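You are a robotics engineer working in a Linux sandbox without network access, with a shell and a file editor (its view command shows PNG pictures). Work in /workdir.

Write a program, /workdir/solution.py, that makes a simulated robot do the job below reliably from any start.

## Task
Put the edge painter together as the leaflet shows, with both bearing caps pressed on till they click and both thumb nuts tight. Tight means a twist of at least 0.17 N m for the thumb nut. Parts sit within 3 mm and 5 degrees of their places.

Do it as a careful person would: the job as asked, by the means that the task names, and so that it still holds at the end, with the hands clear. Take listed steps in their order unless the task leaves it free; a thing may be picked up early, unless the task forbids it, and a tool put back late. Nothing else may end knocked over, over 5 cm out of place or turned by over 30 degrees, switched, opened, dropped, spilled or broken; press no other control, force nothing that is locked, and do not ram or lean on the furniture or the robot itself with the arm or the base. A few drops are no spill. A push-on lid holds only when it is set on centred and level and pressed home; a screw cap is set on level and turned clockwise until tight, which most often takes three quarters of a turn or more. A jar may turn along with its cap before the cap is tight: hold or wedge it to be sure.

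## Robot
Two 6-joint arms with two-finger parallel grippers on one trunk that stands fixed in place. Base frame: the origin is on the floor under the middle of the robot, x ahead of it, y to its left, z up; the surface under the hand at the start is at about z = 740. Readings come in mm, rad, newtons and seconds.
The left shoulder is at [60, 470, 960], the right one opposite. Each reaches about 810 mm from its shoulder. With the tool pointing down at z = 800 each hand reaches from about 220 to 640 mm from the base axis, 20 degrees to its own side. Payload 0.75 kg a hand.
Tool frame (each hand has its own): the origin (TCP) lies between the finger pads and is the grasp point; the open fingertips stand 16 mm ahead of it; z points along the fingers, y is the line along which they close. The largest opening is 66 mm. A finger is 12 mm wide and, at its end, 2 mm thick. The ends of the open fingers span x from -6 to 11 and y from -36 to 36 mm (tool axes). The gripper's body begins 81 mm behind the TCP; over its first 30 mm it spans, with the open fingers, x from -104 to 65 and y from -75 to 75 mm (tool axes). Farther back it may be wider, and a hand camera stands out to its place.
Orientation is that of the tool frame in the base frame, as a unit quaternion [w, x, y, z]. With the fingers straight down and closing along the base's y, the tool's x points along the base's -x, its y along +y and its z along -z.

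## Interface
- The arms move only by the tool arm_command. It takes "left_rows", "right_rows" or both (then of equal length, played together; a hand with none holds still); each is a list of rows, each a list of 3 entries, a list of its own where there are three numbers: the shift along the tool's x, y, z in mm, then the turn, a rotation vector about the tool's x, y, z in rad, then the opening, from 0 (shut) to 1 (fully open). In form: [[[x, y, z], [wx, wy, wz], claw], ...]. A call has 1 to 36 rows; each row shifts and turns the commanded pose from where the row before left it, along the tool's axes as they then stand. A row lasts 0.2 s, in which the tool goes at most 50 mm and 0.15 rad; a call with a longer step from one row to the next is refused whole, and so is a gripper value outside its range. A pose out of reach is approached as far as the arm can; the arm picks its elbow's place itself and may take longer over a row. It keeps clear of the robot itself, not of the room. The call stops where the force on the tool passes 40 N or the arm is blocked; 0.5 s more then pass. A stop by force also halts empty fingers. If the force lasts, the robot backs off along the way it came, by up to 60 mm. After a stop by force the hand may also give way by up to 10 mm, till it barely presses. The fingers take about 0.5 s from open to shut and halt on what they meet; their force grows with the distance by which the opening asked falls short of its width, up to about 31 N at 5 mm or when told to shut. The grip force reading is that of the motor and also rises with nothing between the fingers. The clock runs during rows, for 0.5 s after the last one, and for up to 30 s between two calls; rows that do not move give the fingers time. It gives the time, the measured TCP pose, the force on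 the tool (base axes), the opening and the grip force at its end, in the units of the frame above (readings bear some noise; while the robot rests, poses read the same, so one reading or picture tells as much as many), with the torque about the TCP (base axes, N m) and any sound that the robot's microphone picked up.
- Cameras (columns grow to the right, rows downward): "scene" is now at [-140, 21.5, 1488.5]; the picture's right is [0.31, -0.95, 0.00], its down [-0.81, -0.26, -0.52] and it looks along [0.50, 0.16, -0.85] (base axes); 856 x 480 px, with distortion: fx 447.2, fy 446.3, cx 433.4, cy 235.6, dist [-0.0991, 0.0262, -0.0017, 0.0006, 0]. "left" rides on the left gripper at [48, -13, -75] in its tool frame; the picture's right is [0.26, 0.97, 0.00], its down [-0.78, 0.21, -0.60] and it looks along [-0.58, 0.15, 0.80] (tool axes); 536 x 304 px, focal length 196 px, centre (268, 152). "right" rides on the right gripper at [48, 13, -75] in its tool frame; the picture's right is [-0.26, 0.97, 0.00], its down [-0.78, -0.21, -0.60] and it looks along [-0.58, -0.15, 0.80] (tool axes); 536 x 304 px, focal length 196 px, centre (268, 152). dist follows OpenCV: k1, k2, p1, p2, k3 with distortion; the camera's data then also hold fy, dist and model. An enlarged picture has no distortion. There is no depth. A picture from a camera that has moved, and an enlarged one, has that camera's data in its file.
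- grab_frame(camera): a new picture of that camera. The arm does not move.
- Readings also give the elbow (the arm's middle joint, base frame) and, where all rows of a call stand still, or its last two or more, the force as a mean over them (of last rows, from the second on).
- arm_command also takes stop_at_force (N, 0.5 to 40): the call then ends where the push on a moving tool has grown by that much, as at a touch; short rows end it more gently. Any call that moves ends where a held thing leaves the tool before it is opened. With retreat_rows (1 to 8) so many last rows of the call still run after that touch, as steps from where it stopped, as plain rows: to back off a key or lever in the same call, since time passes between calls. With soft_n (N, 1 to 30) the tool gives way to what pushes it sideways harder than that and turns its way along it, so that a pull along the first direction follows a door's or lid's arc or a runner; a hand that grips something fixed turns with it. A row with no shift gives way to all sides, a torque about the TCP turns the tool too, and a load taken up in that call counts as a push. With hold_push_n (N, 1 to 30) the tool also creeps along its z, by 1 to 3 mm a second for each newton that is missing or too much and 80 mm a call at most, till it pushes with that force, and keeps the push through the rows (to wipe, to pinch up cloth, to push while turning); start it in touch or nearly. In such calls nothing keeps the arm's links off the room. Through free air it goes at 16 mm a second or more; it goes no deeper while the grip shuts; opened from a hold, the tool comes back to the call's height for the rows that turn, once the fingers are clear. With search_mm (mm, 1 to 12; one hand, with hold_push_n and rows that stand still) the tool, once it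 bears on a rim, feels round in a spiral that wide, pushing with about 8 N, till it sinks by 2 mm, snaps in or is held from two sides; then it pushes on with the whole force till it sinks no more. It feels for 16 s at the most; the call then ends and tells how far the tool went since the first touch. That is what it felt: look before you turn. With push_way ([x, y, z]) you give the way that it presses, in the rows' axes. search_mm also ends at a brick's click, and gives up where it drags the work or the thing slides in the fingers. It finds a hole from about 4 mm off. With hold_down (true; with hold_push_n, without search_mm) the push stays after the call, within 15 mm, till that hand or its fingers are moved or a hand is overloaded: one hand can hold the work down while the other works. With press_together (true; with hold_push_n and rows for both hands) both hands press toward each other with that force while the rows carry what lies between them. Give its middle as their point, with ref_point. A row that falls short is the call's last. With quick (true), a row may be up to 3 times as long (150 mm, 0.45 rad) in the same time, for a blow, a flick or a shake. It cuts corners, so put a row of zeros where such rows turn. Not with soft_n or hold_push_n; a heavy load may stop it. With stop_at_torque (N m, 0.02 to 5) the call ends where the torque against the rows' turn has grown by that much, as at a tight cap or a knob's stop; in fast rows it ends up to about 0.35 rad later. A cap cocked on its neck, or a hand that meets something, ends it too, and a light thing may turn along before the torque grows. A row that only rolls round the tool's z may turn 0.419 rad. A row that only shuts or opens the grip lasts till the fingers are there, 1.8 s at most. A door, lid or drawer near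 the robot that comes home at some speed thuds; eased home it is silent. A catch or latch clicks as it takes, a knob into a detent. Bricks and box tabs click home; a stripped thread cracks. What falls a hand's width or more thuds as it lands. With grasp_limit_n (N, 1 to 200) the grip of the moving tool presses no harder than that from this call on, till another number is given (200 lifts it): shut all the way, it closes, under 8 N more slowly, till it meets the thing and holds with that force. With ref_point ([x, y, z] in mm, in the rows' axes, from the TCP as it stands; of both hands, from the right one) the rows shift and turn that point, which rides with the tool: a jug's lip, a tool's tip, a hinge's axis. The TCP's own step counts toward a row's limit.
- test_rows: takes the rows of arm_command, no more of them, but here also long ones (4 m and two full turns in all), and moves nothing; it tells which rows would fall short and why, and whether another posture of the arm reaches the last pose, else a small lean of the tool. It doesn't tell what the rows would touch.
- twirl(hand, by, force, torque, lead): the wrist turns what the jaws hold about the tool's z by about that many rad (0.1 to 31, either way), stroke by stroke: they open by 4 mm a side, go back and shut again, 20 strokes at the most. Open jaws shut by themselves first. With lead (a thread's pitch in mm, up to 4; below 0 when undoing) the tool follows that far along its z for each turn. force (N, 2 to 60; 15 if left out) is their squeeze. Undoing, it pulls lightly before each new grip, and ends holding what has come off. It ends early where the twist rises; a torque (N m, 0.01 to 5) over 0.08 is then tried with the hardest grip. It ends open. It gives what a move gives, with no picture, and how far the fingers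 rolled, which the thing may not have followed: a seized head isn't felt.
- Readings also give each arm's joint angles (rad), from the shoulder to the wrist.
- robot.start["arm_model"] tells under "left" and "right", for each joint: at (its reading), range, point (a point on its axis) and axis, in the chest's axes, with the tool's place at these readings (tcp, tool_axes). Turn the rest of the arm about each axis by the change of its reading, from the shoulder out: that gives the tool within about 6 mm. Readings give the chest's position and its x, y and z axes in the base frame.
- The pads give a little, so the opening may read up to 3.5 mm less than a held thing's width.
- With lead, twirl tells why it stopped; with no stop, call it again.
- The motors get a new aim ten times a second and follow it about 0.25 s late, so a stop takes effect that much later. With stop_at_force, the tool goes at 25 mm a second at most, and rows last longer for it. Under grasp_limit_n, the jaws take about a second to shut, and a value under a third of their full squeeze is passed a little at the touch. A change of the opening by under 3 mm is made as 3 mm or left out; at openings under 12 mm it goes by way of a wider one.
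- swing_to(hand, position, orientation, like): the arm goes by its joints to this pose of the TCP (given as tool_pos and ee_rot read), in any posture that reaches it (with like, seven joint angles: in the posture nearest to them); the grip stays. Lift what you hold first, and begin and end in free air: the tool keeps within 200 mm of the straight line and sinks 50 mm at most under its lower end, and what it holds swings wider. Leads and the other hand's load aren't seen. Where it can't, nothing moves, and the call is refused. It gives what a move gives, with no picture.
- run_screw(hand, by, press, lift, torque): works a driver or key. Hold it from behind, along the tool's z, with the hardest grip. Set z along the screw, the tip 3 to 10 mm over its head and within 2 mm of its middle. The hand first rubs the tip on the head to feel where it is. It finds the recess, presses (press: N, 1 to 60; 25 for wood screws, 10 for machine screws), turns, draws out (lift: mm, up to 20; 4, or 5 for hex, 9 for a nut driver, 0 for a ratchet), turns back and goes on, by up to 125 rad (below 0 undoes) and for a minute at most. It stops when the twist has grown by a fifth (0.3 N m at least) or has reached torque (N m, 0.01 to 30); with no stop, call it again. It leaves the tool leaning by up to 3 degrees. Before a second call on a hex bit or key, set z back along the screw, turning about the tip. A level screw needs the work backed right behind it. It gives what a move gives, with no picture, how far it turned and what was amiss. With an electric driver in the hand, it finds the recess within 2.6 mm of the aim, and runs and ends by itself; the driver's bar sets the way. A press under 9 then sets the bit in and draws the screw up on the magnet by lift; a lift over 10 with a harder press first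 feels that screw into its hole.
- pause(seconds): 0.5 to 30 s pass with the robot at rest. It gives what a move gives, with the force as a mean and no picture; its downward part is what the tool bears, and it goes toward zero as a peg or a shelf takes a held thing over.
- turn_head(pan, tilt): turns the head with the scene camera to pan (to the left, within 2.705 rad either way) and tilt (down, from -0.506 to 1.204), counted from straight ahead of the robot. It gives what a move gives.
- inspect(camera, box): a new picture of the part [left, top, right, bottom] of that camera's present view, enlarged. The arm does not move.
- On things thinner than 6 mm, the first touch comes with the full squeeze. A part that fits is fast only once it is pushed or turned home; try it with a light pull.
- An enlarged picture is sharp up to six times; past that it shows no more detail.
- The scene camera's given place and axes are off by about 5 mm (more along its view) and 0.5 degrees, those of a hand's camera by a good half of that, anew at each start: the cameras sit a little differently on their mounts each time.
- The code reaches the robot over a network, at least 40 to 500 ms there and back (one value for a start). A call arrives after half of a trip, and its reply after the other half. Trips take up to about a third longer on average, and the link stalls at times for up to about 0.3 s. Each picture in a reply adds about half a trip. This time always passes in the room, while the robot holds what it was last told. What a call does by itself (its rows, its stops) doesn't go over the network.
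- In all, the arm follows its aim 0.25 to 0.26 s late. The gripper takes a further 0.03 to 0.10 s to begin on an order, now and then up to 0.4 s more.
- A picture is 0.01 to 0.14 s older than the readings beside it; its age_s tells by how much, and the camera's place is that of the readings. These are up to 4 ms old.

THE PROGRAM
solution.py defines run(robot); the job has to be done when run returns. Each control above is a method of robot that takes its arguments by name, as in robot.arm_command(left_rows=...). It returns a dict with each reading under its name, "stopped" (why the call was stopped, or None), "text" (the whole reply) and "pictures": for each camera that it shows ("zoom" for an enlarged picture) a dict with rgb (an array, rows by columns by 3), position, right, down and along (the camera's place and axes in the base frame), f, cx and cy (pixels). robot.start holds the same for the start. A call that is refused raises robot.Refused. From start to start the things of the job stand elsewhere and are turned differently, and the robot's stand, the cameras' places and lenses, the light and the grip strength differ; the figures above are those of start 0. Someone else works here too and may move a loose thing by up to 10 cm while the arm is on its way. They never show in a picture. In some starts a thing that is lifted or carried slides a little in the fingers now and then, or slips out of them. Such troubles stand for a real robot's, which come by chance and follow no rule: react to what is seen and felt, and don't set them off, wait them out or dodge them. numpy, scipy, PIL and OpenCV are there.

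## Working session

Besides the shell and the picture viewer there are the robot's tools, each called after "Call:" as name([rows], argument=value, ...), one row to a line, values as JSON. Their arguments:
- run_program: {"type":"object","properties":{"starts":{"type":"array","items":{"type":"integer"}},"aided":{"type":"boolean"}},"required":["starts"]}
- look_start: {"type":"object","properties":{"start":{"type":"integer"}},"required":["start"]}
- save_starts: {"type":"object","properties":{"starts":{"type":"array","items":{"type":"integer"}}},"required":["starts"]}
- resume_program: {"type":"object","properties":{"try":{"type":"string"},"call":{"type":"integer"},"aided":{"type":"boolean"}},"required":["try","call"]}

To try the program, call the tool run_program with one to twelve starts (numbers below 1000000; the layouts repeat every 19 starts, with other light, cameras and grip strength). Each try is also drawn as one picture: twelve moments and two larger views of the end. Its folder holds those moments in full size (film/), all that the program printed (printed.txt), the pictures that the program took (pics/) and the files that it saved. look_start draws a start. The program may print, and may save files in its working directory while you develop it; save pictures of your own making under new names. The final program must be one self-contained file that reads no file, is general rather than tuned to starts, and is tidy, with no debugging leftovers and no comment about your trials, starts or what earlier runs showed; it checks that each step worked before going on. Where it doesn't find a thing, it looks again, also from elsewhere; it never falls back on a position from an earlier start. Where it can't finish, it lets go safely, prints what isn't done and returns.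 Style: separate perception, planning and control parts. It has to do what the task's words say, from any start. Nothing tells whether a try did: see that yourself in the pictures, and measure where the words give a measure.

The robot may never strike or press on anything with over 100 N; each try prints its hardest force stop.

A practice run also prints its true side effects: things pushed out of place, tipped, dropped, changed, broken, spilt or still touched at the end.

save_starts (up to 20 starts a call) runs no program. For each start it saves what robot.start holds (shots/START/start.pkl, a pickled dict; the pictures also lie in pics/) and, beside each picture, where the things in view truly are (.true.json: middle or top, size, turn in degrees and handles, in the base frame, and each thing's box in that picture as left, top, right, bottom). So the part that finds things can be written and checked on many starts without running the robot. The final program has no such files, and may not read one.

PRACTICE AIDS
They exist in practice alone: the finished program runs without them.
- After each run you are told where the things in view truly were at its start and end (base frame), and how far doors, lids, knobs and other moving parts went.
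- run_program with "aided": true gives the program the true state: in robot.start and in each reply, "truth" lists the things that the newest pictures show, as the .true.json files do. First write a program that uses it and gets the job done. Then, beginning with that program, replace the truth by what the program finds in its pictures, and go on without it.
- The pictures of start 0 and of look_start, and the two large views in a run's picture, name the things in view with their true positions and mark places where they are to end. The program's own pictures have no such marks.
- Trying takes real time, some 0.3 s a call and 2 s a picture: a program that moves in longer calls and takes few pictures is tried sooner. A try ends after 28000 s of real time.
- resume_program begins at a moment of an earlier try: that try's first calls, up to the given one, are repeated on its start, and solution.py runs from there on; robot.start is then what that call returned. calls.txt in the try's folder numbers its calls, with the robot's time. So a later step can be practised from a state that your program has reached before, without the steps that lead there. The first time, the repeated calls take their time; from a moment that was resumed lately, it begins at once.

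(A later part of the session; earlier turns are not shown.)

```bash
cd /workdir && cat src/a_geom.py | tail -n +41; cat src/b_kin.py src/c_shape.py src/d_parts.py
```

```text
def turn(axis, angle):
    return pose(rotation=rot(axis * angle))


def shift(x=0.0, y=0.0, z=0.0):
    return pose((x, y, z))


def inv(p):
    return pose(-p[:3, :3].T @ p[:3, 3], p[:3, :3].T)


def apply(p, points):
    """The points as seen from outside the pose, or from outside each of many poses."""
    return np.asarray(points, float) @ np.swapaxes(p[..., :3, :3], -1, -2) + (p[..., None, :3, 3] if p.ndim > 2 else p[:3, 3])


def nudged(p, step):
    """The pose shifted by step[:3] and turned about its own origin by step[3:], in outer axes."""
    return pose(p[:3, 3] + step[:3], rot(step[3:]) @ p[:3, :3])


def offset(p, reference):
    """The step for which nudged(reference, step) is p."""
    return np.r_[p[:3, 3] - reference[:3, 3], rotvec(p[:3, :3] @ reference[:3, :3].T)]


def spread(shifts, degrees, axes=np.eye(4)):
    """Covariance of a step, from its standard deviations along and about the axes of a pose."""
    both = np.kron(np.eye(2), axes[:3, :3])
    return both @ np.diag(np.r_[shifts * np.ones(3), degrees * np.full(3, DEG)] ** 2) @ both.T


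def unit(v):
    return v / np.maximum(np.linalg.norm(v, axis=-1, keepdims=True), 1e-9)


def norm(v):
    return float(np.linalg.norm(v))


def heading(v):
    return float(np.arctan2(v[1], v[0]))


def angle_between(a, b):
    return float(np.arccos(np.clip(unit(a) @ unit(b), -1, 1)))


def corners(low, high):
    return np.array(list(itertools.product(*zip(low, high))), float)


def grid(low, high, step):
    """Points of the plane z = 0, in rows of equal y."""
    return np.stack(np.meshgrid(*(np.arange(a, b + 1e-6, step) for a, b in zip(low, high)), 0.0), -1)[:, :, 0]


class Linkage:
    """Kinematics of one arm. Its joints: base yaw, shoulder, elbow, forearm roll, wrist pitch, tool roll."""
    UPPER, CRANK, FORE, HAND = np.hypot(300, 59.55), np.arctan2(59.55, 300), 300.0, 200.0
    LOW = np.array([-2.9, -1.7, 0.5, -1.9, 0.2, -2.98])
    HIGH = np.array([2.9, 1.185, 2.9, 1.9, 2.13, 2.98])

    def __init__(self, hand):
        self.side = 1.0 if hand == "left" else -1.0
        self.shoulder = np.array([60.0, 470.0 * self.side, 960.0])

    def _frames(self, q):
        """A point on each joint's axis, the axes, and the pose of the tool."""
        base = rot(-self.side * q[0] * EZ)
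        fore = base @ rot((q[1] + q[2]) * EY)
        rolled = fore @ rot(-self.side * q[3] * EZ)
        tool = rolled @ rot(q[4] * EY) @ rot(-self.side * q[5] * EZ)
        elbow = self.shoulder + self.UPPER * (base @ rot((q[1] + self.CRANK) * EY))[:, 2]
        wrist = elbow + self.FORE * fore[:, 2]
        points = np.array([self.shoulder, self.shoulder, elbow, wrist, wrist, wrist])
        axes = np.array([-self.side * EZ, base[:, 1], base[:, 1], -self.side * fore[:, 2], rolled[:, 1], -self.side * tool[:, 2]])
        return points, axes, pose(wrist + self.HAND * tool[:, 2], tool)

    def tool(self, q):
        return self._frames(q)[2]

    def jacobian(self, q):
        points, axes, tool = self._frames(q)
        return np.hstack([np.cross(axes, tool[:3, 3] - points), axes]).T

    def loads(self, q):
        """Roughly the torque (N m) that gravity puts on each joint."""
        points, axes, tool = self._frames(q)
        middles = (points[1:4] + np.vstack([points[2:4], tool[:3, 3]])) / 2
        torques = np.zeros(6)
        for weight, middle, carriers in zip((7.8, 7.8, 8.8), middles, (2, 3, 5)):
            lever = middle - points
            torques[:carriers] += 1e-3 * weight * (axes[:, 1] * lever[:, 0] - axes[:, 0] * lever[:, 1])[:carriers]
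        return torques

    def joints(self, tools):
        """The joint angles for one or many poses of the tool, with the elbow up; NaN where the arm is too short."""
        x, y, z = np.moveaxis(tools[..., :3, 3] - self.HAND * tools[..., :3, 2] - self.shoulder, -1, 0)
        span, yaw, slope = np.sqrt(x * x + y * y + z * z), np.arctan2(y, x), np.arctan2(np.hypot(x, y), z)
        with np.errstate(invalid="ignore"):
            upper = slope - np.arccos((self.UPPER ** 2 + span ** 2 - self.FORE ** 2) / (2 * self.UPPER * span))
            fore = slope + np.arccos((self.FORE ** 2 + span ** 2 - self.UPPER ** 2) / (2 * self.FORE * span))
        cy, sy, cf, sf = np.cos(yaw), np.sin(yaw), np.cos(fore), np.sin(fore)
        axes = np.array([[cy * cf, sy * cf, -sf], [-sy, cy, 0 * cy], [cy * sf, sy * sf, cf]])
        m = np.moveaxis(axes, (0, 1), (-2, -1)) @ tools[..., :3, :3]
        return np.stack([-self.side * yaw, upper - self.CRANK, fore - upper + self.CRANK,
                         -self.side * np.arctan2(m[..., 1, 2], m[..., 0, 2]), np.arccos(m[..., 2, 2].clip(-1, 1)),
                         -self.side * np.arctan2(m[..., 2, 1], -m[..., 2, 0])], -1)

    def fused(self, q, tool):
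        """The joint angles that agree best with coarse readings of them and with a reading of the tool's pose."""
        weights = np.diag([4e-3] * 3 + [0.55] * 3)
        system = np.vstack([weights @ self.jacobian(q), np.eye(6)])
        return q + np.linalg.lstsq(system, np.r_[weights @ offset(tool, self.tool(q)), np.zeros(6)], rcond=None)[0]

    def allows(self, q, margin=0.0):
        return ((q > self.LOW + margin) & (q < self.HIGH - margin)).all(-1)

# ======================================================================== models

class Shape:
    """A rigid thing: sample points on its edges, and convex solids that block the view and the way.

    An edge sample holds its place, its direction, the normals of the two faces that meet there, the
    radius by which it is rounded, a weight and a kind.
    """
    EDGE, BARREL, LINE = 0, 1, 2

    def __init__(self, spacing):
        self.spacing = spacing
        self.samples = np.zeros((0, 15))
        self.solids = []
        self.skin = np.zeros((0, 3))

    def _add(self, points, along, first, second, radius, weight, kind):
        block = np.zeros((len(points), 15))
        for k, column in enumerate((points, along, first, second)):
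            block[:, 3 * k:3 * k + 3] = column
        block[:, 12:] = radius, weight, kind
        self.samples = np.vstack([self.samples, block])

    def edge(self, a, b, first, second, radius=0.0, weight=1.0, kind=EDGE, trim=0.6):
        a, b = np.asarray(a, float), np.asarray(b, float)
        length = norm(b - a)
        count = max(1, round((length - 2 * trim) / self.spacing))
        along = (b - a) / length
        places = trim + (np.arange(count) + 0.5) / count * (length - 2 * trim)
        inward = radius * (np.asarray(first) + second) / (1 + np.dot(first, second)) if kind == self.EDGE else 0
        self._add(a - inward + places[:, None] * along, along, first, second, radius, weight, kind)

    def ring(self, centre, axis, radius, hole=False, weight=1.0, rounding=0.0):
        """The rim of a round face that looks along axis, or of a hole in such a face."""
        count = max(10, round(2 * np.pi * radius / self.spacing))
        u = unit(np.cross(axis, EX if abs(axis[0]) < 0.9 else EY))
        angles = np.arange(count)[:, None] * 2 * np.pi / count
        out = np.cos(angles) * u + np.sin(angles) * np.cross(axis, u)
        side = -out if hole else out
        self._add(centre + radius * out - rounding * (side + axis), np.cross(axis, out), axis, side, rounding, weight, self.EDGE)

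    def solid(self, points, shrink=0.15):
        """The hull of the points. It hides things only where they lie deeper behind it than shrink."""
        hull = ConvexHull(points)
        planes = np.unique(hull.equations.round(5), axis=0)
        self.solids.append(np.column_stack([planes, planes[:, 3] + shrink]))
        pairs = {tuple(sorted(np.delete(face, k))) for face, near, plane in zip(hull.simplices, hull.neighbors, hull.equations)
                 for k in range(3) if not np.allclose(plane, hull.equations[near[k]], atol=1e-4)}
        lines = [np.linspace(a, b, min(2 + int(norm(b - a) / 5), 14)) for a, b in hull.points[sorted(pairs)]]
        self.skin = np.unique(np.vstack([self.skin] + lines).round(2), axis=0)

    def join(self, other, place, edges=True):
        """Takes in another shape that stands at a pose."""
        r, t = place[:3, :3], place[:3, 3]
        if edges:
            s = other.samples
            self.samples = np.vstack([self.samples, np.hstack([apply(place, s[:, :3]), s[:, 3:6] @ r.T, s[:, 6:9] @ r.T,
                                                               s[:, 9:12] @ r.T, s[:, 12:]])])
        for planes in other.solids:
            normals = planes[:, :3] @ r.T
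            self.solids.append(np.hstack([normals, planes[:, 3:] - (normals @ t)[:, None]]))
        self.skin = np.vstack([self.skin, apply(place, other.skin)])
        return self

    def block(self, low, high, shrink=0.15):
        self.solid(corners(low, high), shrink)

    def prism(self, outline, axis, start, end, radius=0.0, weights=(1, 1, 1), corner=0.0):
        """Edges of an outline (anticlockwise about the axis) drawn out from start to end.

        The weights are those of the edges at the start, along the axis and at the end.
        """
        w = np.eye(3)[axis]
        points = np.asarray(outline, float) @ np.eye(3)[[(axis + 1) % 3, (axis + 2) % 3]]
        following = np.roll(points, -1, 0)
        normals = unit(np.cross(following - points, w))
        for k, (a, b, n) in enumerate(zip(points, following, normals)):
            for level, facing, weight in ((start, -w, weights[0]), (end, w, weights[2])):
                if weight and norm(b - a) > 2 * corner + 1.5:
                    self.edge(a + level * w, b + level * w, facing, n, radius, weight, trim=0.6 + 0.7 * max(corner, radius))
            if weights[1] and np.cross(normals[k - 1], n) @ w > 0:
                self.edge(a + start * w, a + end * w, normals[k - 1], n, max(corner, radius), weights[1], trim=0.6 + radius)

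    def box(self, low, high, radius=0.0, weights=(1, 1, 1), corner=0.0):
        outline = [(low[0], low[1]), (high[0], low[1]), (high[0], high[1]), (low[0], high[1])]
        self.prism(outline, 2, low[2], high[2], radius, weights, corner)
        self.block(low, high, 0.15 + 0.45 * max(radius, corner))

    def cylinder(self, start, end, radius, weights=(1, 1, 1), rounding=0.0):
        start, end = np.asarray(start, float), np.asarray(end, float)
        axis = unit(end - start)
        for centre, facing, weight in ((start, -axis, weights[0]), (end, axis, weights[2])):
            if weight:
                self.ring(centre, facing, radius, weight=weight, rounding=rounding)
        if weights[1]:
            for side in (1, -1):
                self.edge(start, end, 0, 0, side * radius, weights[1], self.BARREL, 0.5 + rounding)
        u = unit(np.cross(axis, EX if abs(axis[0]) < 0.9 else EY))
        rim = np.array([rot(axis * k * np.pi / 6) @ u * radius for k in range(12)])
        self.solid(np.vstack([start + rim, end + rim]), 0.1 + 0.4 * rounding)

    def seen_from(self, eye):
        """Places, directions, weights and kinds of the samples that face the eye, and which are outlines."""
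        s = self.samples
        points, along, first, second = s[:, 0:3], s[:, 3:6], s[:, 6:9], s[:, 9:12]
        radius, weight, kind = s[:, 12:13], s[:, 13], s[:, 14]
        sight = unit(eye - points)
        a, b = (first * sight).sum(1), (second * sight).sum(1)
        across = unit(np.cross(along, sight))
        middle = unit(first + second)
        outline = (kind == self.BARREL) | ((kind == self.EDGE) & (np.minimum(a, b) < 0.06))
        sign = np.where((across * middle).sum(1) < 0, -1.0, 1.0)[:, None]
        points = points + radius * np.where(outline[:, None], across * sign, middle)
        facing = (kind == self.BARREL) | (np.maximum(a, b) > np.where(kind == self.LINE, 0.17, 0.1))
        facing &= np.abs((along * sight).sum(1)) < 0.97
        weight = weight * np.where((kind == self.EDGE) & ~outline, 0.6 / (1 + radius[:, 0]) ** 2, 1.0)
        return points[facing], along[facing], weight[facing], kind[facing], outline[facing]

    def _planes(self):
        return np.vstack(self.solids), np.cumsum([0] + [len(s) for s in self.solids[:-1]])

    def distance(self, points):
        """How far the nearest of the points is from the solids at least; below zero if it lies inside."""
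        outside = np.maximum(self.skin.min(0) - points, points - self.skin.max(0)).max(1)
        near = points[outside < 12]
        if not len(near):
            return outside.min()
        planes, starts = self._planes()
        return np.maximum.reduceat(near @ planes[:, :3].T + planes[:, 3], starts, 1).min()

    def clearance(self, other, place):
        """The room between this shape and another that stands at a pose."""
        return min(self.distance(apply(place, other.skin)), other.distance(apply(inv(place), self.skin)))

    def hides(self, points, eye):
        """Whether the solids stand between each point and the eye."""
        hidden = np.zeros(len(points), bool)
        if self.solids and len(points):
            planes, starts = self._planes()
            here = points @ planes[:, :3].T + planes[:, 4]
            there = eye @ planes[:, :3].T + planes[:, 4]
            crossing = here / np.where(np.abs(here - there) < 1e-9, 1e-9, here - there)
            enter = np.where(here > 0, np.where(there > 0, 2.0, crossing), 0.0)
            leave = np.where((here <= 0) & (there > 0), crossing, 1.0)
            hidden = (np.maximum.reduceat(enter, starts, 1) < np.minimum.reduceat(leave, starts, 1)).any(1)
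        return hidden



def bearing_posts(shape, half, inner, outer, foot, top, slot):
    """Two posts across the y axis, each with a slot for the roller's axle that ends at the height slot."""
    outline = [(foot, -half), (top, -half), (top, -3.5), (slot, -3.5), (slot, 3.5), (top, 3.5), (top, half), (foot, half)]
    for near, far in ((inner, outer), (-outer, -inner)):
        shape.prism(outline, 1, near, far, 0.5)
        shape.block((-half, near, 0), (half, far, slot), 0.4)
        for side in (1, -1):
            shape.block((3.5 * side, near, 0), (half * side, far, top), 0.4)


def frame_shape():
    shape = Shape(2.0)
    shape.box((-80, -42, 0), (80, 42, 12), 1.0, (0.6, 1, 1))
    bearing_posts(shape, 15, 18.5, 28.5, 12, 45.5, 35.5)
    for k in (1, -1):
        for x in (9, -9):
            shape.cylinder((x, 23.5 * k, 45.5), (x, 23.5 * k, 52), 1.5, (0, 0.4, 0.3), 1.0)
        shape.cylinder((62 * k, 28 * k, 12), (62 * k, 28 * k, 50), 8, (0.3, 1, 1.5))
        shape.cylinder((62 * k, 28 * k, 50), (62 * k, 28 * k, 65), 2.9, (0, 1, 0.5), 1.5)
        shape.box((31 * k - 2, -15, 12), (31 * k + 2, 15, 16), 0.3, (0.3, 0.5, 1))
    return shape


def trough_shape():
    shape = Shape(1.5)
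    shape.prism([(-28, -18), (28, -18), (28, 18), (-28, 18)], 2, 0, 22, 1.0, corner=3)
    shape.prism([(-25, -15), (-25, 15), (25, 15), (25, -15)], 2, 0, 22, 0.8, (0, 0, 1), 1.5)
    for k in (1, -1):
        shape.block((25 * k, -16, 0), (28 * k, 16, 22), 0.6)
        shape.block((-26, 15 * k, 0), (26, 18 * k, 22), 0.6)
    shape.block((-26, -16, 0), (26, 16, 3), 0.6)
    return shape


def wiper_shape():
    shape = Shape(1.0)
    shape.prism([(0, -8.5), (22, -8.5), (22, 8.5), (0, 8.5), (0, 2), (9, 2), (9, -2), (0, -2)], 1, -14.5, 14.5, 0.4)
    shape.block((-8.5, -14.5, 9), (8.5, 14.5, 22), 0.35)
    for k in (1, -1):
        shape.block((2 * k, -14.5, 0), (8.5 * k, 14.5, 22), 0.35)
    return shape


def roller_shape():
    shape = Shape(1.5)
    shape.cylinder((0, -12, 0), (0, 12, 0), 16.1, rounding=1.0)
    for k in (1, -1):
        shape.cylinder((0, 12 * k, 0), (0, 17.2 * k, 0), 4, (0.5, 1, 0.5), 0.5)
        shape.cylinder((0, 17.2 * k, 0), (0, 28 * k, 0), 2.95, (0, 1, 1), 0.3)
    return shape


def cradle_shape():
    shape = Shape(1.5)
    shape.box((-25, -30, 0), (25, 30, 4.7), 0.8, (0.6, 1, 1))
    bearing_posts(shape, 12, 20, 28.2, 4.7, 27.7, 21)
    return shape


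def cap_shape():
    shape = Shape(0.8)
    shape.box((-15, -5, -6), (15, 5, 6), 0.3, corner=2)
    for x in (9, -9):
        shape.ring(np.array([x, 0, -6]), -EZ, 2.4, True, 0.4)
    return shape


def deck_shape():
    shape = Shape(2.0)
    for k in (1, -1):
        outline = k * np.array([(30, -17, 0), (76.3, -17, 0), (76.3, 40.8, 0), (48, 40.8, 0), (48, 17, 0), (30, 17, 0)])
        for a, b in zip(outline, outline[1:]):
            out = unit(np.cross(b - a, EZ))
            shape.edge(a + 3 * EZ, b + 3 * EZ, EZ, out, trim=3)
            shape.edge(a, b, -EZ, out, weight=0.3, trim=3)
        shape.edge((14.2 * k, -13, 3), (14.2 * k, 13, 3), EZ, -k * EX)
        shape.ring(np.array([62 * k, 28 * k, 3]), EZ, 3.2, True, 1.5)
        shape.block((14.2 * k, -17, 0), (76.3 * k, 17, 3))
        shape.block((48 * k, 0, 0), (76.3 * k, 40.8 * k, 3))
        shape.box((-30, 15.35 * k - 1.65, 0), (30, 15.35 * k + 1.65, 16.7), 0.4, (0.3, 1, 1))
    return shape


def nut_shape():
    shape = Shape(0.8)
    shape.cylinder((0, 0, -7), (0, 0, 7), 10.8)
    for k in (1, -1):
        shape.ring(7 * k * EZ, k * EZ, 3.3, True)
    return shape


def mat_shape(whole):
    """The cutting mat of this workplace, about its middle, and the two mats beside it.

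    Either their far and side outlines, or the outlines and lines as far as nothing is likely to lie on them.
    """
    shape = Shape(5.0)
    for low, high, first in ((-240, 240, -180), (270, 750, 310), (-780, -300, -720)):
        shape.prism([(-200, low), (200, low), (200, high), (-200, high)], 2, -1, 0, weights=(0, 0, 1))
        for x in (-188, *range(-170, 140, 50)):
            shape.edge((x, low + 14, 0), (x, high - 14, 0), EZ, EZ, kind=Shape.LINE)
        for y in (low + 12, high - 12, *range(first, high - 15, 50)):
            shape.edge((-186, y, 0), (160, y, 0), EZ, EZ, kind=Shape.LINE)
    x, y, kind = shape.samples[:, [0, 1, 14]].T
    shape.samples = shape.samples[(kind == Shape.EDGE) & (x > -150) if whole else (x < 165) & (y > -345) & (y < 420)]
    return shape


def plate_shape():
    """The plate on which the robot's arms stand, in the base frame."""
    shape = Shape(1.0)
    shape.block((-100, -700, 780), (195, 700, 800))
    return shape


class Gripper:
    """The hand, in the axes of its tool."""
    TIP, TIP_HALF_WIDTH, WIDEST = np.array([4.1, 0.0, 15.35]), 4.7, 66.0
    _shapes = {}

    @classmethod
    def shape(cls, gap):
        gap = round(gap * 5) / 5
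        if gap not in cls._shapes:
            shape = cls._shapes[gap] = Shape(1.5)
            for side in (1, -1):
                cls._add_finger(shape, side, gap)
            shape.block((-104, -75, -120), (65, 75, -81), 25)
            shape.block((30, -30, -81), (62, 30, -65), 25)
            shape.block((-50, -50, -250), (50, 50, -120))
        return cls._shapes[gap]

    @staticmethod
    def _add_finger(shape, side, gap):
        def point(x, z, thickness=0.0):
            return np.array([x, side * (gap / 2 - 0.2 + 0.098 * (15.35 - z) + thickness), z])

        front, back, heel = point(8.7, 15.35), point(-0.55, 15.35), point(-21.95, -45)
        outer, knuckle = point(8.7, 15.35, 3.5), point(19.7, -32.75, 15.7)
        for a, b, weight in ((front, back, 2), (back, heel, 1), (outer, outer + 0.6 * (knuckle - outer), 1),
                             (point(1.5, 2), point(10.3, -37.1), 0.5)):
            shape.edge(a, b, 0, 0, 0, weight, Shape.BARREL)
        shape.solid([front, back, outer, point(-0.55, 15.35, 2), point(-24.5, -53), point(-24.5, -53, 19), point(19.7, -32.75),
                     knuckle, point(17.6, -53), point(17.6, -53, 19)], -1.0)
        shape.block(point(9.6, -37, 0.5), point(25.6, -53, 20), -0.5)
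        shape.block(point(-24, -50), point(20, -81, 19))


class Pinch:
    """A way to hold a thing, from any side round the line along which the fingers close.

    The fingers aim at a point. reach tells how far past it their tips may go: toward the bottom and the other three
    sides in turn, or one figure for all sides. Only a pinch that fits can put the thing on its seat.
    """

    def __init__(self, close, width, point, reach, dislike=0.0, fits=True):
        self.close, self.width, self.point, self.reach, self.dislike = close, width, point, reach, dislike
        self.misfit = 0.0 if fits else np.inf

    def grips(self):
        """Poses of the tool in the thing's axes."""
        bottom = -EZ if abs(self.close[2]) < 0.5 else -EX
        sides = [rot(self.close * k * np.pi / 2) @ bottom for k in range(4)]
        for step, close in itertools.product(range(48), (self.close, -self.close)):
            ahead = rot(self.close * step * np.pi / 24) @ bottom
            axes = np.column_stack([np.cross(close, ahead), close, ahead])
            depth = self.reach if np.isscalar(self.reach) else min(
                (room - Gripper.TIP_HALF_WIDTH * abs(side @ axes[:, 0])) / (side @ ahead)
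                for side, room in zip(sides, self.reach) if side @ ahead > 0.55)
            yield pose(self.point + depth * ahead - axes @ Gripper.TIP, axes)


class Kind:
    """What is known of one kind of thing.

    colour: its brightness, redness and yellowness against the mat's, and their tolerances. rests: its poses on the
    table, the likeliest first. twins: turns after which it looks the same. axle: the axis about which it is round.
    """

    def __init__(self, name, shape, colour, rests, pinches=(), twins=(np.eye(4), turn(EZ, np.pi)), axle=None):
        self.name, self.shape, self.colour, self.twins, self.axle = name, shape, np.array(colour), twins, axle
        self.rests = [shift(z=-apply(r, shape.skin)[:, 2].min()) @ r for r in rests]
        self.stages = list({tuple((rest @ twin)[2, :3].round()): rest @ twin for rest in self.rests for twin in twins}.values())
        self.radius = np.linalg.norm(shape.skin[:, :2], axis=1).max()
        pairs = [(grip, pinch) for pinch in pinches for grip in pinch.grips()]
        self.grips = np.array([grip for grip, _ in pairs])
        self.widths, self.dislikes, self.misfits = (np.array([getattr(pinch, name) for _, pinch in pairs]) for name in ("width", "dislike", "misfit"))

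    def box(self, place, margin):
        """The corners of a box round it at a pose."""
        return apply(place, corners(self.shape.skin.min(0) - margin, self.shape.skin.max(0) + margin))

    def sits(self, place, seat):
        """Whether a measured pose is that of a seat, as nearly as a picture can tell."""
        miss = offset(place, seat)
        turned = norm(miss[3:]) if self.axle is None else angle_between(place[:3, :3] @ self.axle, seat[:3, :3] @ self.axle)
        return abs(miss[2]) < 2.2 and norm(miss[:2]) < 3 and turned < 5 * DEG

    def headings(self, rest):
        """The turns about the vertical in which it looks different in this rest."""
        up = rest[2, :3]
        if self.axle is not None and abs(self.axle @ up) > 0.9:
            return [0.0]
        halved = self.axle is not None or (abs(up[2]) > 0.9 and len(self.twins) > 1)
        return np.arange(0, np.pi if halved else 2 * np.pi, min(4 / self.radius, np.pi / 14))


UPRIGHT, ON_SIDE, ON_END, OVERTURNED = np.eye(4), turn(EX, np.pi / 2), turn(EY, np.pi / 2), turn(EX, np.pi)
BLUE, WHITE = ((-0.1, -0.28, -0.34), (0.6, 0.13, 0.13)), ((0.55, 0.09, 0.09), (0.35, 0.13, 0.13))
RED, BLACK = ((-0.3, 1.1, 0.2), (0.9, 0.55, 0.3)), ((-1.0, 0.12, 0.12), (0.72, 0.2, 0.22))
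BRASS, WOOD = ((-0.1, 0.33, 1.1), (1.0, 0.2, 0.48)), ((-0.15, 0.37, 0.8), (0.6, 0.15, 0.33))
IN_CRADLE, FRAME_FOOT = shift(z=24), np.array([80, 42])

FRAME = Kind("frame", frame_shape(), BLUE, [UPRIGHT], [Pinch(EY, 57, (0, 0, 30), (6, 8, 6, 8))])
TROUGH = Kind("trough", trough_shape(), WHITE, [UPRIGHT, ON_SIDE, OVERTURNED], [
    Pinch(EX, 56, (0, 0, 12), (4, 10, 6, 10)), Pinch(EY, 36, (0, 0, 11), (6, 10, 6, 10), fits=False),
    *(Pinch(EX, 56, (0, y, 15), (4, 4, 4, 4), 3.0, False) for y in (8, -8))])
WIPER = Kind("wiper", wiper_shape(), RED, [UPRIGHT, ON_END, ON_SIDE, OVERTURNED], [
    Pinch(EX, 17, (0, 0, 13), (5, 9, 6, 9)), Pinch(EY, 29, (0, 0, 15), (4, 5, 4, 5), 0.2)])
ROLLER = Kind("roller", roller_shape(), BRASS, [UPRIGHT], [
    Pinch(EY, 24, (0, 0, 0), -7.0), Pinch(EX, 32, (0, 0, 0), (6, 9, 6, 9), 3.0, False)], axle=EY)
CRADLE = Kind("cradle", cradle_shape(), WOOD, [UPRIGHT])
FULL_CRADLE = Kind("cradle", cradle_shape().join(ROLLER.shape, IN_CRADLE), WOOD, [UPRIGHT])
CAP = Kind("bearing cap", cap_shape(), BLACK, [ON_SIDE, UPRIGHT, OVERTURNED], [
    Pinch(EX, 30, (0, 0, 0), (3.5, 2.8, 3.5, 2.8)), Pinch(EY, 10, (0, 0, 0), (3.5, 10, 3.5, 10), 0.5, False),
    Pinch(EZ, 12, (0, 0, 0), (10, 2.8, 10, 2.8), 0.5, False)])
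DECK = Kind("deck", deck_shape(), WHITE, [UPRIGHT], [
    Pinch(EY, 34, (0, 0, 9), (3, 20, 4, 20), fits=False), *(Pinch(EY, 34, (x, 0, 7.5), 0.0) for x in (24, -24))])
NUT = Kind("thumb nut", nut_shape(), BRASS, [UPRIGHT, ON_SIDE, OVERTURNED], [
    *(Pinch(rot(EZ * k * np.pi / 4) @ EY, 22, (0, 0, 0), (4, 7, 4, 7)) for k in range(4)), Pinch(EZ, 14, (0, 0, 0), 6.0, 1.0, False)],
    (UPRIGHT, OVERTURNED), EZ)
MAT, MAT_OUTLINE, PLATE = mat_shape(False), mat_shape(True), plate_shape()

SEATS = {TROUGH: [shift(z=12)], WIPER: [shift(26.5, 0, 24), shift(-26.5, 0, 24)], ROLLER: [shift(z=38.5)],
         CAP: [shift(0, 23.5, 51.5), shift(0, -23.5, 51.5)], DECK: [shift(z=50)], NUT: [shift(62, 28, 60), shift(-62, -28, 60)]}
ENTRY = {TROUGH: 33.5, WIPER: 10.0, ROLLER: 10.0, CAP: 6.5, DECK: 15.0, NUT: 12.0}  # height over the seat at which it meets the frame
THREAD_LENGTH, THREAD_PITCH = 6.3, 1.0
REST_HEIGHT = {CAP: 1.5, NUT: THREAD_LENGTH}  # height over the seat at which it rests till it is fastened
```

```bash
cd /workdir && cat src/e_fit.py src/f_world.py src/g_calib.py
```

```text
# ======================================================================== perception: fitting models to pictures

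class Picture:
    """A picture without distortion, with its lens and the pose that the robot gives for its camera."""

    def __init__(self, data):
        self.rgb = np.asarray(data["rgb"], np.float32)
        self.f = float(data["f"])
        self.centre = np.array([data["cx"], data["cy"]], float) - 0.5
        u, _, v = np.linalg.svd(np.column_stack([data["right"], data["down"], data["along"]]))
        self.camera = pose(data["position"], u @ v)
        self.size = np.array(self.rgb.shape[1::-1])
        if data.get("dist") is not None:
            lens = np.array([[self.f, 0, self.centre[0]], [0, data.get("fy", self.f), self.centre[1]], [0, 0, 1]])
            ideal = lens.copy()
            ideal[1, 1] = self.f
            self.rgb = cv2.undistort(self.rgb, lens, np.asarray(data["dist"], float), None, ideal)
        self.tone = 16 * np.sqrt(cv2.GaussianBlur(self.rgb, (0, 0), 0.6).clip(0) + 4)
        self.drift = np.eye(4)
        self._evidence = {}

    def project(self, points):
        """Pixels of points that are given in the camera's axes."""
        return self.centre + self.f * points[..., :2] / np.maximum(points[..., 2:], 1.0)

    def rays(self, pixels):
        flat = (np.asarray(pixels, float) - self.centre) / self.f
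        return np.concatenate([flat, np.ones(flat.shape[:-1] + (1,))], -1)

    def contains(self, pixels, margin=0):
        return ((pixels >= margin) & (pixels <= self.size - 1 - margin)).all(-1)

    def sample(self, image, pixels):
        grid = pixels.reshape(len(pixels), -1, 2).astype(np.float32)
        values = cv2.remap(image, grid, None, cv2.INTER_LINEAR, borderMode=cv2.BORDER_REPLICATE)
        return values.reshape(pixels.shape[:-1] + image.shape[2:])

    def evidence(self, reach):
        """For each of eight directions, a map of how clearly an edge of that direction runs within reach."""
        if reach not in self._evidence:
            right, down = (cv2.Sobel(self.tone, cv2.CV_32F, *d, scale=1 / 8) for d in ((1, 0), (0, 1)))
            slopes = [np.linalg.norm(np.cos(a) * down - np.sin(a) * right, axis=2) for a in np.arange(8) * np.pi / 8]
            disc = cv2.getStructuringElement(cv2.MORPH_ELLIPSE, (2 * (reach // 2) + 1,) * 2)
            maps = []
            for k in range(8):
                edge = cv2.GaussianBlur(slopes[k] - 1.5 * slopes[k - 4], (0, 0), 0.8).clip(0)
                edge = cv2.GaussianBlur(cv2.dilate(edge ** 2 / (edge ** 2 + 2.5 ** 2), disc), (0, 0), 0.5 * reach)
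                maps.append(edge - 0.6 * cv2.blur(edge, (8 * reach + 1,) * 2))
            self._evidence[reach] = np.pad(np.array(maps), ((0, 0), (1, 1), (1, 1)))
        return self._evidence[reach]

    def agreement(self, views, points, along, weight, reach):
        """How well edge samples agree with the picture when each of many poses carries them into the camera's axes."""
        maps, scores = self.evidence(reach), []
        points, along = points.astype(np.float32), along.astype(np.float32)
        for part in np.array_split(views.astype(np.float32), 1 + len(views) * len(points) // 200000):
            seen, way = part[:, :3, :3] @ points.T + part[:, :3, 3:], part[:, :3, :3] @ along.T
            flat = seen[:, :2] / np.maximum(seen[:, 2:], 1.0)
            way = way[:, :2] - flat * way[:, 2:]
            direction = np.rint(np.arctan2(way[:, 1], way[:, 0]) * (8 / np.pi)).astype(int) % 8
            column, row = ((self.f * flat[:, k] + (self.centre[k] + 1.5)).clip(0, self.size[k] + 1).astype(int) for k in (0, 1))
            scores.append(maps[direction, row, column] @ weight)
        return np.concatenate(scores) / max(weight.sum(), 1e-6)


class Body:
    """A shape at a pose. With a covariance a fit may move it; a body that is not shown only hides others."""

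    def __init__(self, shape, place, covariance=None, shown=True):
        self.shape, self.pose, self.prior, self.shown = shape, place, place, shown
        self.covariance = covariance
        self.information = None if covariance is None else np.linalg.inv(covariance)
        self.support, self.count = 0.0, 0


class Traces:
    """For one picture: the visible edge samples of all bodies, and the edges found across each of them."""
    PEAKS = 5

    def __init__(self, picture, camera, bodies, reach, stride=1):
        self.picture = picture
        to_camera = inv(camera.pose @ picture.drift)
        blockers = bodies + [camera] * (camera.shape is not None)
        eyes = [inv(to_camera @ body.pose)[:3, 3] for body in blockers]
        blocks = []
        for index, body in enumerate(bodies):
            if not body.shown or not len(body.shape.samples):
                continue
            points, along, weight, kind, outline = (c[::stride] for c in body.shape.seen_from(eyes[index]))
            seen = apply(to_camera @ body.pose, points)
            keep = np.flatnonzero((seen[:, 2] > 25) & picture.contains(picture.project(seen), 3))
            for other, eye in zip(blockers, eyes):
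                keep = keep[~other.shape.hides(apply(inv(other.pose) @ body.pose, points[keep]), eye)]
            pixels = picture.project(seen[keep])
            ahead = picture.project(apply(to_camera @ body.pose, points[keep] + 0.1 * along[keep])) - pixels
            apart = np.linalg.norm(ahead, axis=1) * 10 * body.shape.spacing * stride
            blocks.append(np.column_stack([np.full(len(keep), index), points[keep], pixels, unit(ahead),
                                           weight[keep] * np.clip(apart / 4, 0.2, 1.0), kind[keep], outline[keep], along[keep]]))
        table = np.vstack(blocks) if blocks else np.zeros((0, 14))
        self.body, self.points, self.pixels = table[:, 0].astype(int), table[:, 1:4], table[:, 4:6]
        self.along, self.weight = table[:, 6:8], table[:, 8]
        self.across = self.along[:, ::-1] * [1, -1]
        self.line, self.outline, self.direction = table[:, 9] == Shape.LINE, table[:, 10] > 0, table[:, 11:]
        if len(table) and reach:
            self._search(int(np.ceil(reach)) + 3)

    def _search(self, reach):
        steps = np.arange(-reach, reach + 1.0)
        grid = (self.pixels[:, None, None] + steps[None, :, None, None] * self.across[:, None, None]
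                + np.arange(-2.4, 2.5, 1.2)[None, None, :, None] * self.along[:, None, None])
        profile = self.picture.sample(self.picture.tone, grid).mean(2)
        slope = np.linalg.norm(profile[:, 3:-1] - profile[:, 1:-3], axis=2) / 2
        grey = profile.mean(2)
        ridge = 2.5 * (grey[:, 2:-2] - np.maximum(grey[:, 4:], grey[:, :-4]) * 0.5 - (grey[:, 4:] + grey[:, :-4]) * 0.25)
        response = np.where(self.line[:, None], ridge, slope)
        left, mid, right = response[:, :-2], response[:, 1:-1], response[:, 2:]
        height = np.where((mid > left) & (mid >= right), mid.clip(0), 0)
        place = steps[3:-3] + 0.5 * (left - right) / np.minimum(left - 2 * mid + right, -1e-6)
        best = np.argsort(-height, 1)[:, :self.PEAKS + reach // 6]
        height = np.take_along_axis(height, best, 1)
        self.found = np.take_along_axis(place, best, 1).clip(-reach, reach)
        self.strength = height ** 2 / (height ** 2 + 5.0 ** 2) * np.sqrt(height / (height.max(1, keepdims=True) + 1e-6))

    def linearise(self, camera, bodies):
        """Each sample's shift across its edge since the search, and how that grows as its body or the camera moves."""
        places = np.array([body.pose for body in bodies])[self.body]
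        lever = np.einsum("nij,nj->ni", places[:, :3, :3], self.points)
        world = lever + places[:, :3, 3]
        view = camera.pose @ self.picture.drift
        seen = apply(inv(view), world)
        moved = ((self.picture.project(seen) - self.pixels) * self.across).sum(1)
        depth = np.maximum(seen[:, 2:], 1.0)
        gradient = self.picture.f / depth * np.column_stack([self.across, -(self.across * seen[:, :2] / depth).sum(1)])
        gradient = gradient @ view[:3, :3].T
        return (moved, np.hstack([gradient, np.cross(lever, gradient)]),
                -np.hstack([gradient, np.cross(world - camera.pose[:3, 3], gradient)]))

    def match(self, moved, blur):
        """The distance from each sample to the edge that suits it, and the trust in that edge."""
        gaps = self.found - moved[:, None]
        liking = self.strength * np.exp(-0.5 * (gaps / blur) ** 2)
        total = liking.sum(1)
        return (liking * gaps).sum(1) / (total + 1e-9), total / (total + 0.15)


def fit(pictures, camera, bodies, blurs=(5.0, 3.0, 1.8, 1.1)):
    """Moves the camera and the bodies, as far as their spreads allow, till their edges lie on the pictures' edges.

    All pictures come from the same camera pose. Each body is told which share of its edges was found.
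    """
    free = [b for b in [camera] + bodies if b.information is not None]
    slot = {id(b): slice(6 * k, 6 * k + 6) for k, b in enumerate(free)}
    traces, normal = [], np.eye(6 * len(free))
    for blur in blurs:
        traces = [Traces(p, camera, bodies, 2.5 * blur + 1, 2 if blur > 2.5 else 1) for p in pictures]
        traces = [t for t in traces if len(t.body)]
        for _ in range(5):
            normal, right = np.zeros((6 * len(free),) * 2), np.zeros(6 * len(free))
            for b in free:
                normal[slot[id(b)], slot[id(b)]] = b.information
                right[slot[id(b)]] = b.information @ offset(b.prior, b.pose)
            for trace in traces:
                moved, by_body, by_camera = trace.linearise(camera, bodies)
                gap, trust = trace.match(moved, blur)
                jacobian = np.zeros((len(gap), len(right)))
                if id(camera) in slot:
                    jacobian[:, slot[id(camera)]] = by_camera
                for index, b in enumerate(bodies):
                    if id(b) in slot:
                        jacobian[trace.body == index, slot[id(b)]] = by_body[trace.body == index]
                weighted = jacobian * (trust * trace.weight / blur ** 2)[:, None]
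                normal += weighted.T @ jacobian
                right += weighted.T @ gap
            step = np.linalg.solve(normal, right)
            for b in free:
                b.pose = nudged(b.pose, 1.3 * step[slot[id(b)]])
    covariance = np.linalg.inv(normal)
    for b in free:
        b.covariance = covariance[slot[id(b)], slot[id(b)]]
    hits, totals, counts = np.zeros((3, len(bodies)))
    for trace in traces:
        trust = trace.match(trace.linearise(camera, bodies)[0], 0.9)[1]
        hits += np.bincount(trace.body, trust * trace.weight, len(bodies))
        totals += np.bincount(trace.body, trace.weight, len(bodies))
        counts += np.bincount(trace.body, minlength=len(bodies))
    for b, hit, total, count in zip(bodies, hits, totals, counts):
        b.support, b.count = hit / max(total, 1e-6), int(count)
    camera.support, camera.count = hits.sum() / max(totals.sum(), 1e-6), int(counts.sum())


def scattered(places, covariance, count, random):
    """Poses drawn at random round the given ones."""
    steps = random.multivariate_normal(np.zeros(6), covariance, count * len(places))
    steps[::count] = 0
    result = np.repeat(places, count, 0)
    result[:, :3, :3] = Rotation.from_rotvec(steps[:, 3:]).as_matrix() @ result[:, :3, :3]
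    result[:, :3, 3] += steps[:, :3]
    return result


def wide_fit(pictures, camera, bodies, mover, tries=3000):
    """A fit in which the mover, the camera or a body, may be far off. The first picture is searched for it."""
    random = np.random.default_rng(0)
    trace = Traces(pictures[0], camera, bodies, 0)
    own = np.flatnonzero([mover is camera or bodies[k] is mover for k in trace.body])
    if len(own) < 8:
        return fit(pictures, camera, bodies)
    own = own[::1 + len(own) // 400]
    places = np.array([body.pose if mover is camera else np.eye(4) for body in bodies])[trace.body[own]]
    points = np.einsum("nij,nj->ni", places[:, :3, :3], trace.points[own]) + places[:, :3, 3]
    along = np.einsum("nij,nj->ni", places[:, :3, :3], trace.direction[own])
    best = mover.pose[None]
    for scale, count, reach, keep in ((1.2, tries, 6, 24), (0.3, tries // 24, 4, 12), (0.12, tries // 24, 2, 4)):
        guesses = scattered(best, scale ** 2 * mover.covariance, count, random)
        views = np.linalg.inv(guesses) if mover is camera else inv(camera.pose) @ guesses
        scores = pictures[0].agreement(views, points, along, trace.weight[own], reach)
        if len(best) > 1:
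            champions = scores.reshape(-1, count).argmax(1) + count * np.arange(len(best))
            guesses, scores = guesses[champions], scores[champions]
        best = guesses[np.argsort(-scores)[:keep]]
    starts, results, blurs = [body.pose for body in bodies], [], (3.0, 1.8, 1.1) if mover is camera else (1.8, 1.1)
    for guess in [mover.pose, *best]:
        for body, start in zip(bodies, starts):
            body.pose = start
        mover.pose = guess
        fit(pictures[:1], camera, bodies, blurs)
        miss = offset(mover.pose, mover.prior)
        results.append((mover.support - 0.002 * miss @ mover.information @ miss, [b.pose for b in [camera] + bodies]))
    for body, place in zip([camera] + bodies, max(results, key=lambda result: result[0])[1]):
        body.pose = place
    fit(pictures, camera, bodies, blurs)



# ======================================================================== perception: what is where

class Trouble(Exception):
    """A step did not work."""


class Thing:
    """One part. It is loose on the table, in a hand, seated on the frame at the pose seat, or lost and without a pose."""

    def __init__(self, kind):
        self.kind, self.pose, self.covariance, self.former = kind, None, None, None
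        self.seat, self.held, self.clicked, self.done = None, False, False, False
        self.seen, self.examined = False, False
        self.empty_places, self.failures = [], 0

    def put(self, place, millimetres, degrees):
        """Notes that it stands at a pose, as surely as the figures say."""
        self.pose, self.covariance = place, spread((millimetres, millimetres, 0.1), (0.1, 0.1, degrees))

    def likeliest(self, place):
        """Of the poses that look like this one, that which is turned least from how it last stood."""
        last = next(known for known in (self.pose, self.former, place) if known is not None)
        return min((place @ twin for twin in self.kind.twins), key=lambda option: norm(offset(option, last)[3:]))

    def lose(self):
        self.former, self.pose = self.pose, None

    def miss(self):
        """Counts it as lost, and its place as one where a look from afar is not to be trusted."""
        self.empty_places.append(self.pose[:3, 3])
        self.lose()

    @property
    def loose(self):
        return self.pose is not None and self.seat is None and not self.held


class World:
    """The workplace: the mat, the parts, and the room that they leave."""
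    TABLE = 740.0
    ABOVE_ALL = TABLE + 92
    LEAFLET_LINES = (170, 182, 194, 206, 218)  # how far behind the mat's middle the leaflets may stand, the wariest guess first

    def __init__(self):
        self.mat, self.leaflet_line, self.sounds = None, self.LEAFLET_LINES[0], ""
        self.frame, self.cradle, self.roller, self.deck, self.trough, self.wiper = map(Thing, (FRAME, CRADLE, ROLLER, DECK, TROUGH, WIPER))
        self.caps, self.nuts = [Thing(CAP), Thing(CAP)], [Thing(NUT), Thing(NUT)]
        self.things = [self.frame, self.cradle, self.roller, self.deck, self.trough, self.wiper, *self.nuts, *self.caps]

    def assembly(self, without=None):
        """The frame with what is seated on it, as one shape."""
        shape = Shape(FRAME.shape.spacing).join(FRAME.shape, np.eye(4))
        for thing in self.things:
            if thing.seat is not None and thing is not without:
                shape.join(thing.kind.shape, thing.seat)
        return shape

    def open_seats(self, kind):
        """The poses on the frame that a thing of this kind may still take."""
        taken = [thing.seat[:3, 3] for thing in self.things if thing.kind is kind and thing.seat is not None]
        spins = [np.eye(4)] if kind.axle is None else [turn(kind.axle, k * np.pi / 24) for k in range(-6, 7)]
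        carrier = shift(self.trough.seat[0, 3] if kind is WIPER and self.trough.seat is not None else 0)
        return np.array([carrier @ seat @ twin @ spin for seat in SEATS[kind] if all(norm(seat[:2, 3] - other[:2]) > 5 for other in taken)
                         for twin in kind.twins if twin[2, 2] > 0 for spin in spins])

    def heard(self, sound):
        """Whether the microphone has picked up a sound since this was last asked."""
        there, self.sounds = sound in self.sounds, self.sounds.replace(sound, "")
        return there

    def lost(self):
        return [thing for thing in self.things if thing.pose is None and thing.seat is None]

    def standing(self, without=None):
        """The things that stand on the table, each with its shape."""
        return [(thing, self.assembly(without) if thing is self.frame else thing.kind.shape)
                for thing in self.things if thing.loose and thing is not without]

    def room(self, points):
        """How far each point keeps from the table, the robot's base plate, the leaflets and the neighbours' work."""
        x, y, z = np.moveaxis(apply(inv(self.mat), points), -1, 0)
        plate = np.maximum(points[..., 0] - 195, points[..., 2] - 850)
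        return np.minimum.reduce([z, plate, 0.8 * (self.leaflet_line + 0.72 * z - x), np.maximum(302 - y, z - 32),
                                  np.maximum(y + 351, z - 35), np.maximum(y + 395, z - 62)])

    def clearance(self, shape, place, standing):
        """The room that a shape at a pose has among the standing things."""
        return min([shape.clearance(other, inv(place) @ thing.pose) for thing, other in standing], default=np.inf)


class Calibration:
    """A Kalman filter for where a tool truly is at given joint readings.

    Its state: the joints' offsets, their bending under load, errors in the poses of the shoulder and of the
    fingers, and a rest that fades as the arm moves on.
    """
    OFFSETS, BENDING, SHOULDER, FINGERS, REST = slice(0, 6), slice(6, 12), slice(12, 18), slice(18, 24), slice(24, 30)
    REST_SPREAD = spread(0.6, 0.12)

    def __init__(self, linkage):
        self.linkage = linkage
        self.state = np.zeros(30)
        self.covariance = np.diag(np.r_[np.array([0.8, 0.8, 0.8, 2.5, 2.5, 2.5, 0.001, 0.08, 0.15, 0.5, 0.5, 0.001]) * DEG, np.zeros(18)] ** 2)
        for block, covariance in ((self.SHOULDER, spread(5, 0.3)), (self.FINGERS, spread(0.7, 0.2)), (self.REST, self.REST_SPREAD)):
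            self.covariance[block, block] = covariance

    def _ends(self, state):
        shoulder = pose(self.linkage.shoulder)
        return nudged(shoulder, state[self.SHOULDER]) @ inv(shoulder), nudged(np.eye(4), state[self.FINGERS])

    def tool(self, q, state=None):
        state = self.state if state is None else state
        before, after = self._ends(state)
        bent = q + state[self.OFFSETS] + state[self.BENDING] * self.linkage.loads(q)
        return nudged(before @ self.linkage.tool(bent) @ after, state[self.REST])

    def rough_joints(self, tools):
        before, after = self._ends(self.state)
        typical = self.state[self.OFFSETS] + self.state[self.BENDING] * np.array([0, 7, 3.3, 0, 0, 0])
        return self.linkage.joints(inv(before) @ tools @ inv(after)) - typical

    def joints(self, tool):
        """The readings at which the tool has this pose; NaN if it is out of reach."""
        before, after = self._ends(self.state)
        bent = self.linkage.joints(inv(before) @ nudged(tool, -self.state[self.REST]) @ inv(after))
        return bent - self.state[self.OFFSETS] - self.state[self.BENDING] * self.linkage.loads(np.nan_to_num(bent))

    def fade(self, travel):
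        kept = np.exp(-travel / 0.5)
        self.state[self.REST] *= kept
        self.covariance[self.REST] *= kept
        self.covariance[:, self.REST] *= kept
        self.covariance[self.REST, self.REST] += (1 - kept ** 2) * self.REST_SPREAD

    def doubt(self, amount):
        self.covariance[self.REST, self.REST] += amount * spread(3, 0.7)

    def _slopes(self, q, mount):
        camera = self.tool(q) @ mount
        return np.column_stack([offset(self.tool(q, self.state + 1e-4 * step) @ mount, camera) * 1e4 for step in np.eye(30)])

    def camera(self, q, mount):
        """The pose of the hand's camera, and its covariance."""
        slopes = self._slopes(q, mount)
        return self.tool(q) @ mount, slopes @ self.covariance @ slopes.T

    def learn(self, q, mount, camera):
        """Takes in the camera's fitted pose."""
        slopes = self._slopes(q, mount)
        expected = slopes @ self.covariance @ slopes.T
        gain = self.covariance @ slopes.T @ np.linalg.inv(expected)
        for _ in range(3):
            self.state += gain @ offset(camera.pose, self.tool(q) @ mount)
        self.covariance -= gain @ (expected - camera.covariance) @ gain.T
        self.covariance = (self.covariance + self.covariance.T) / 2
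```

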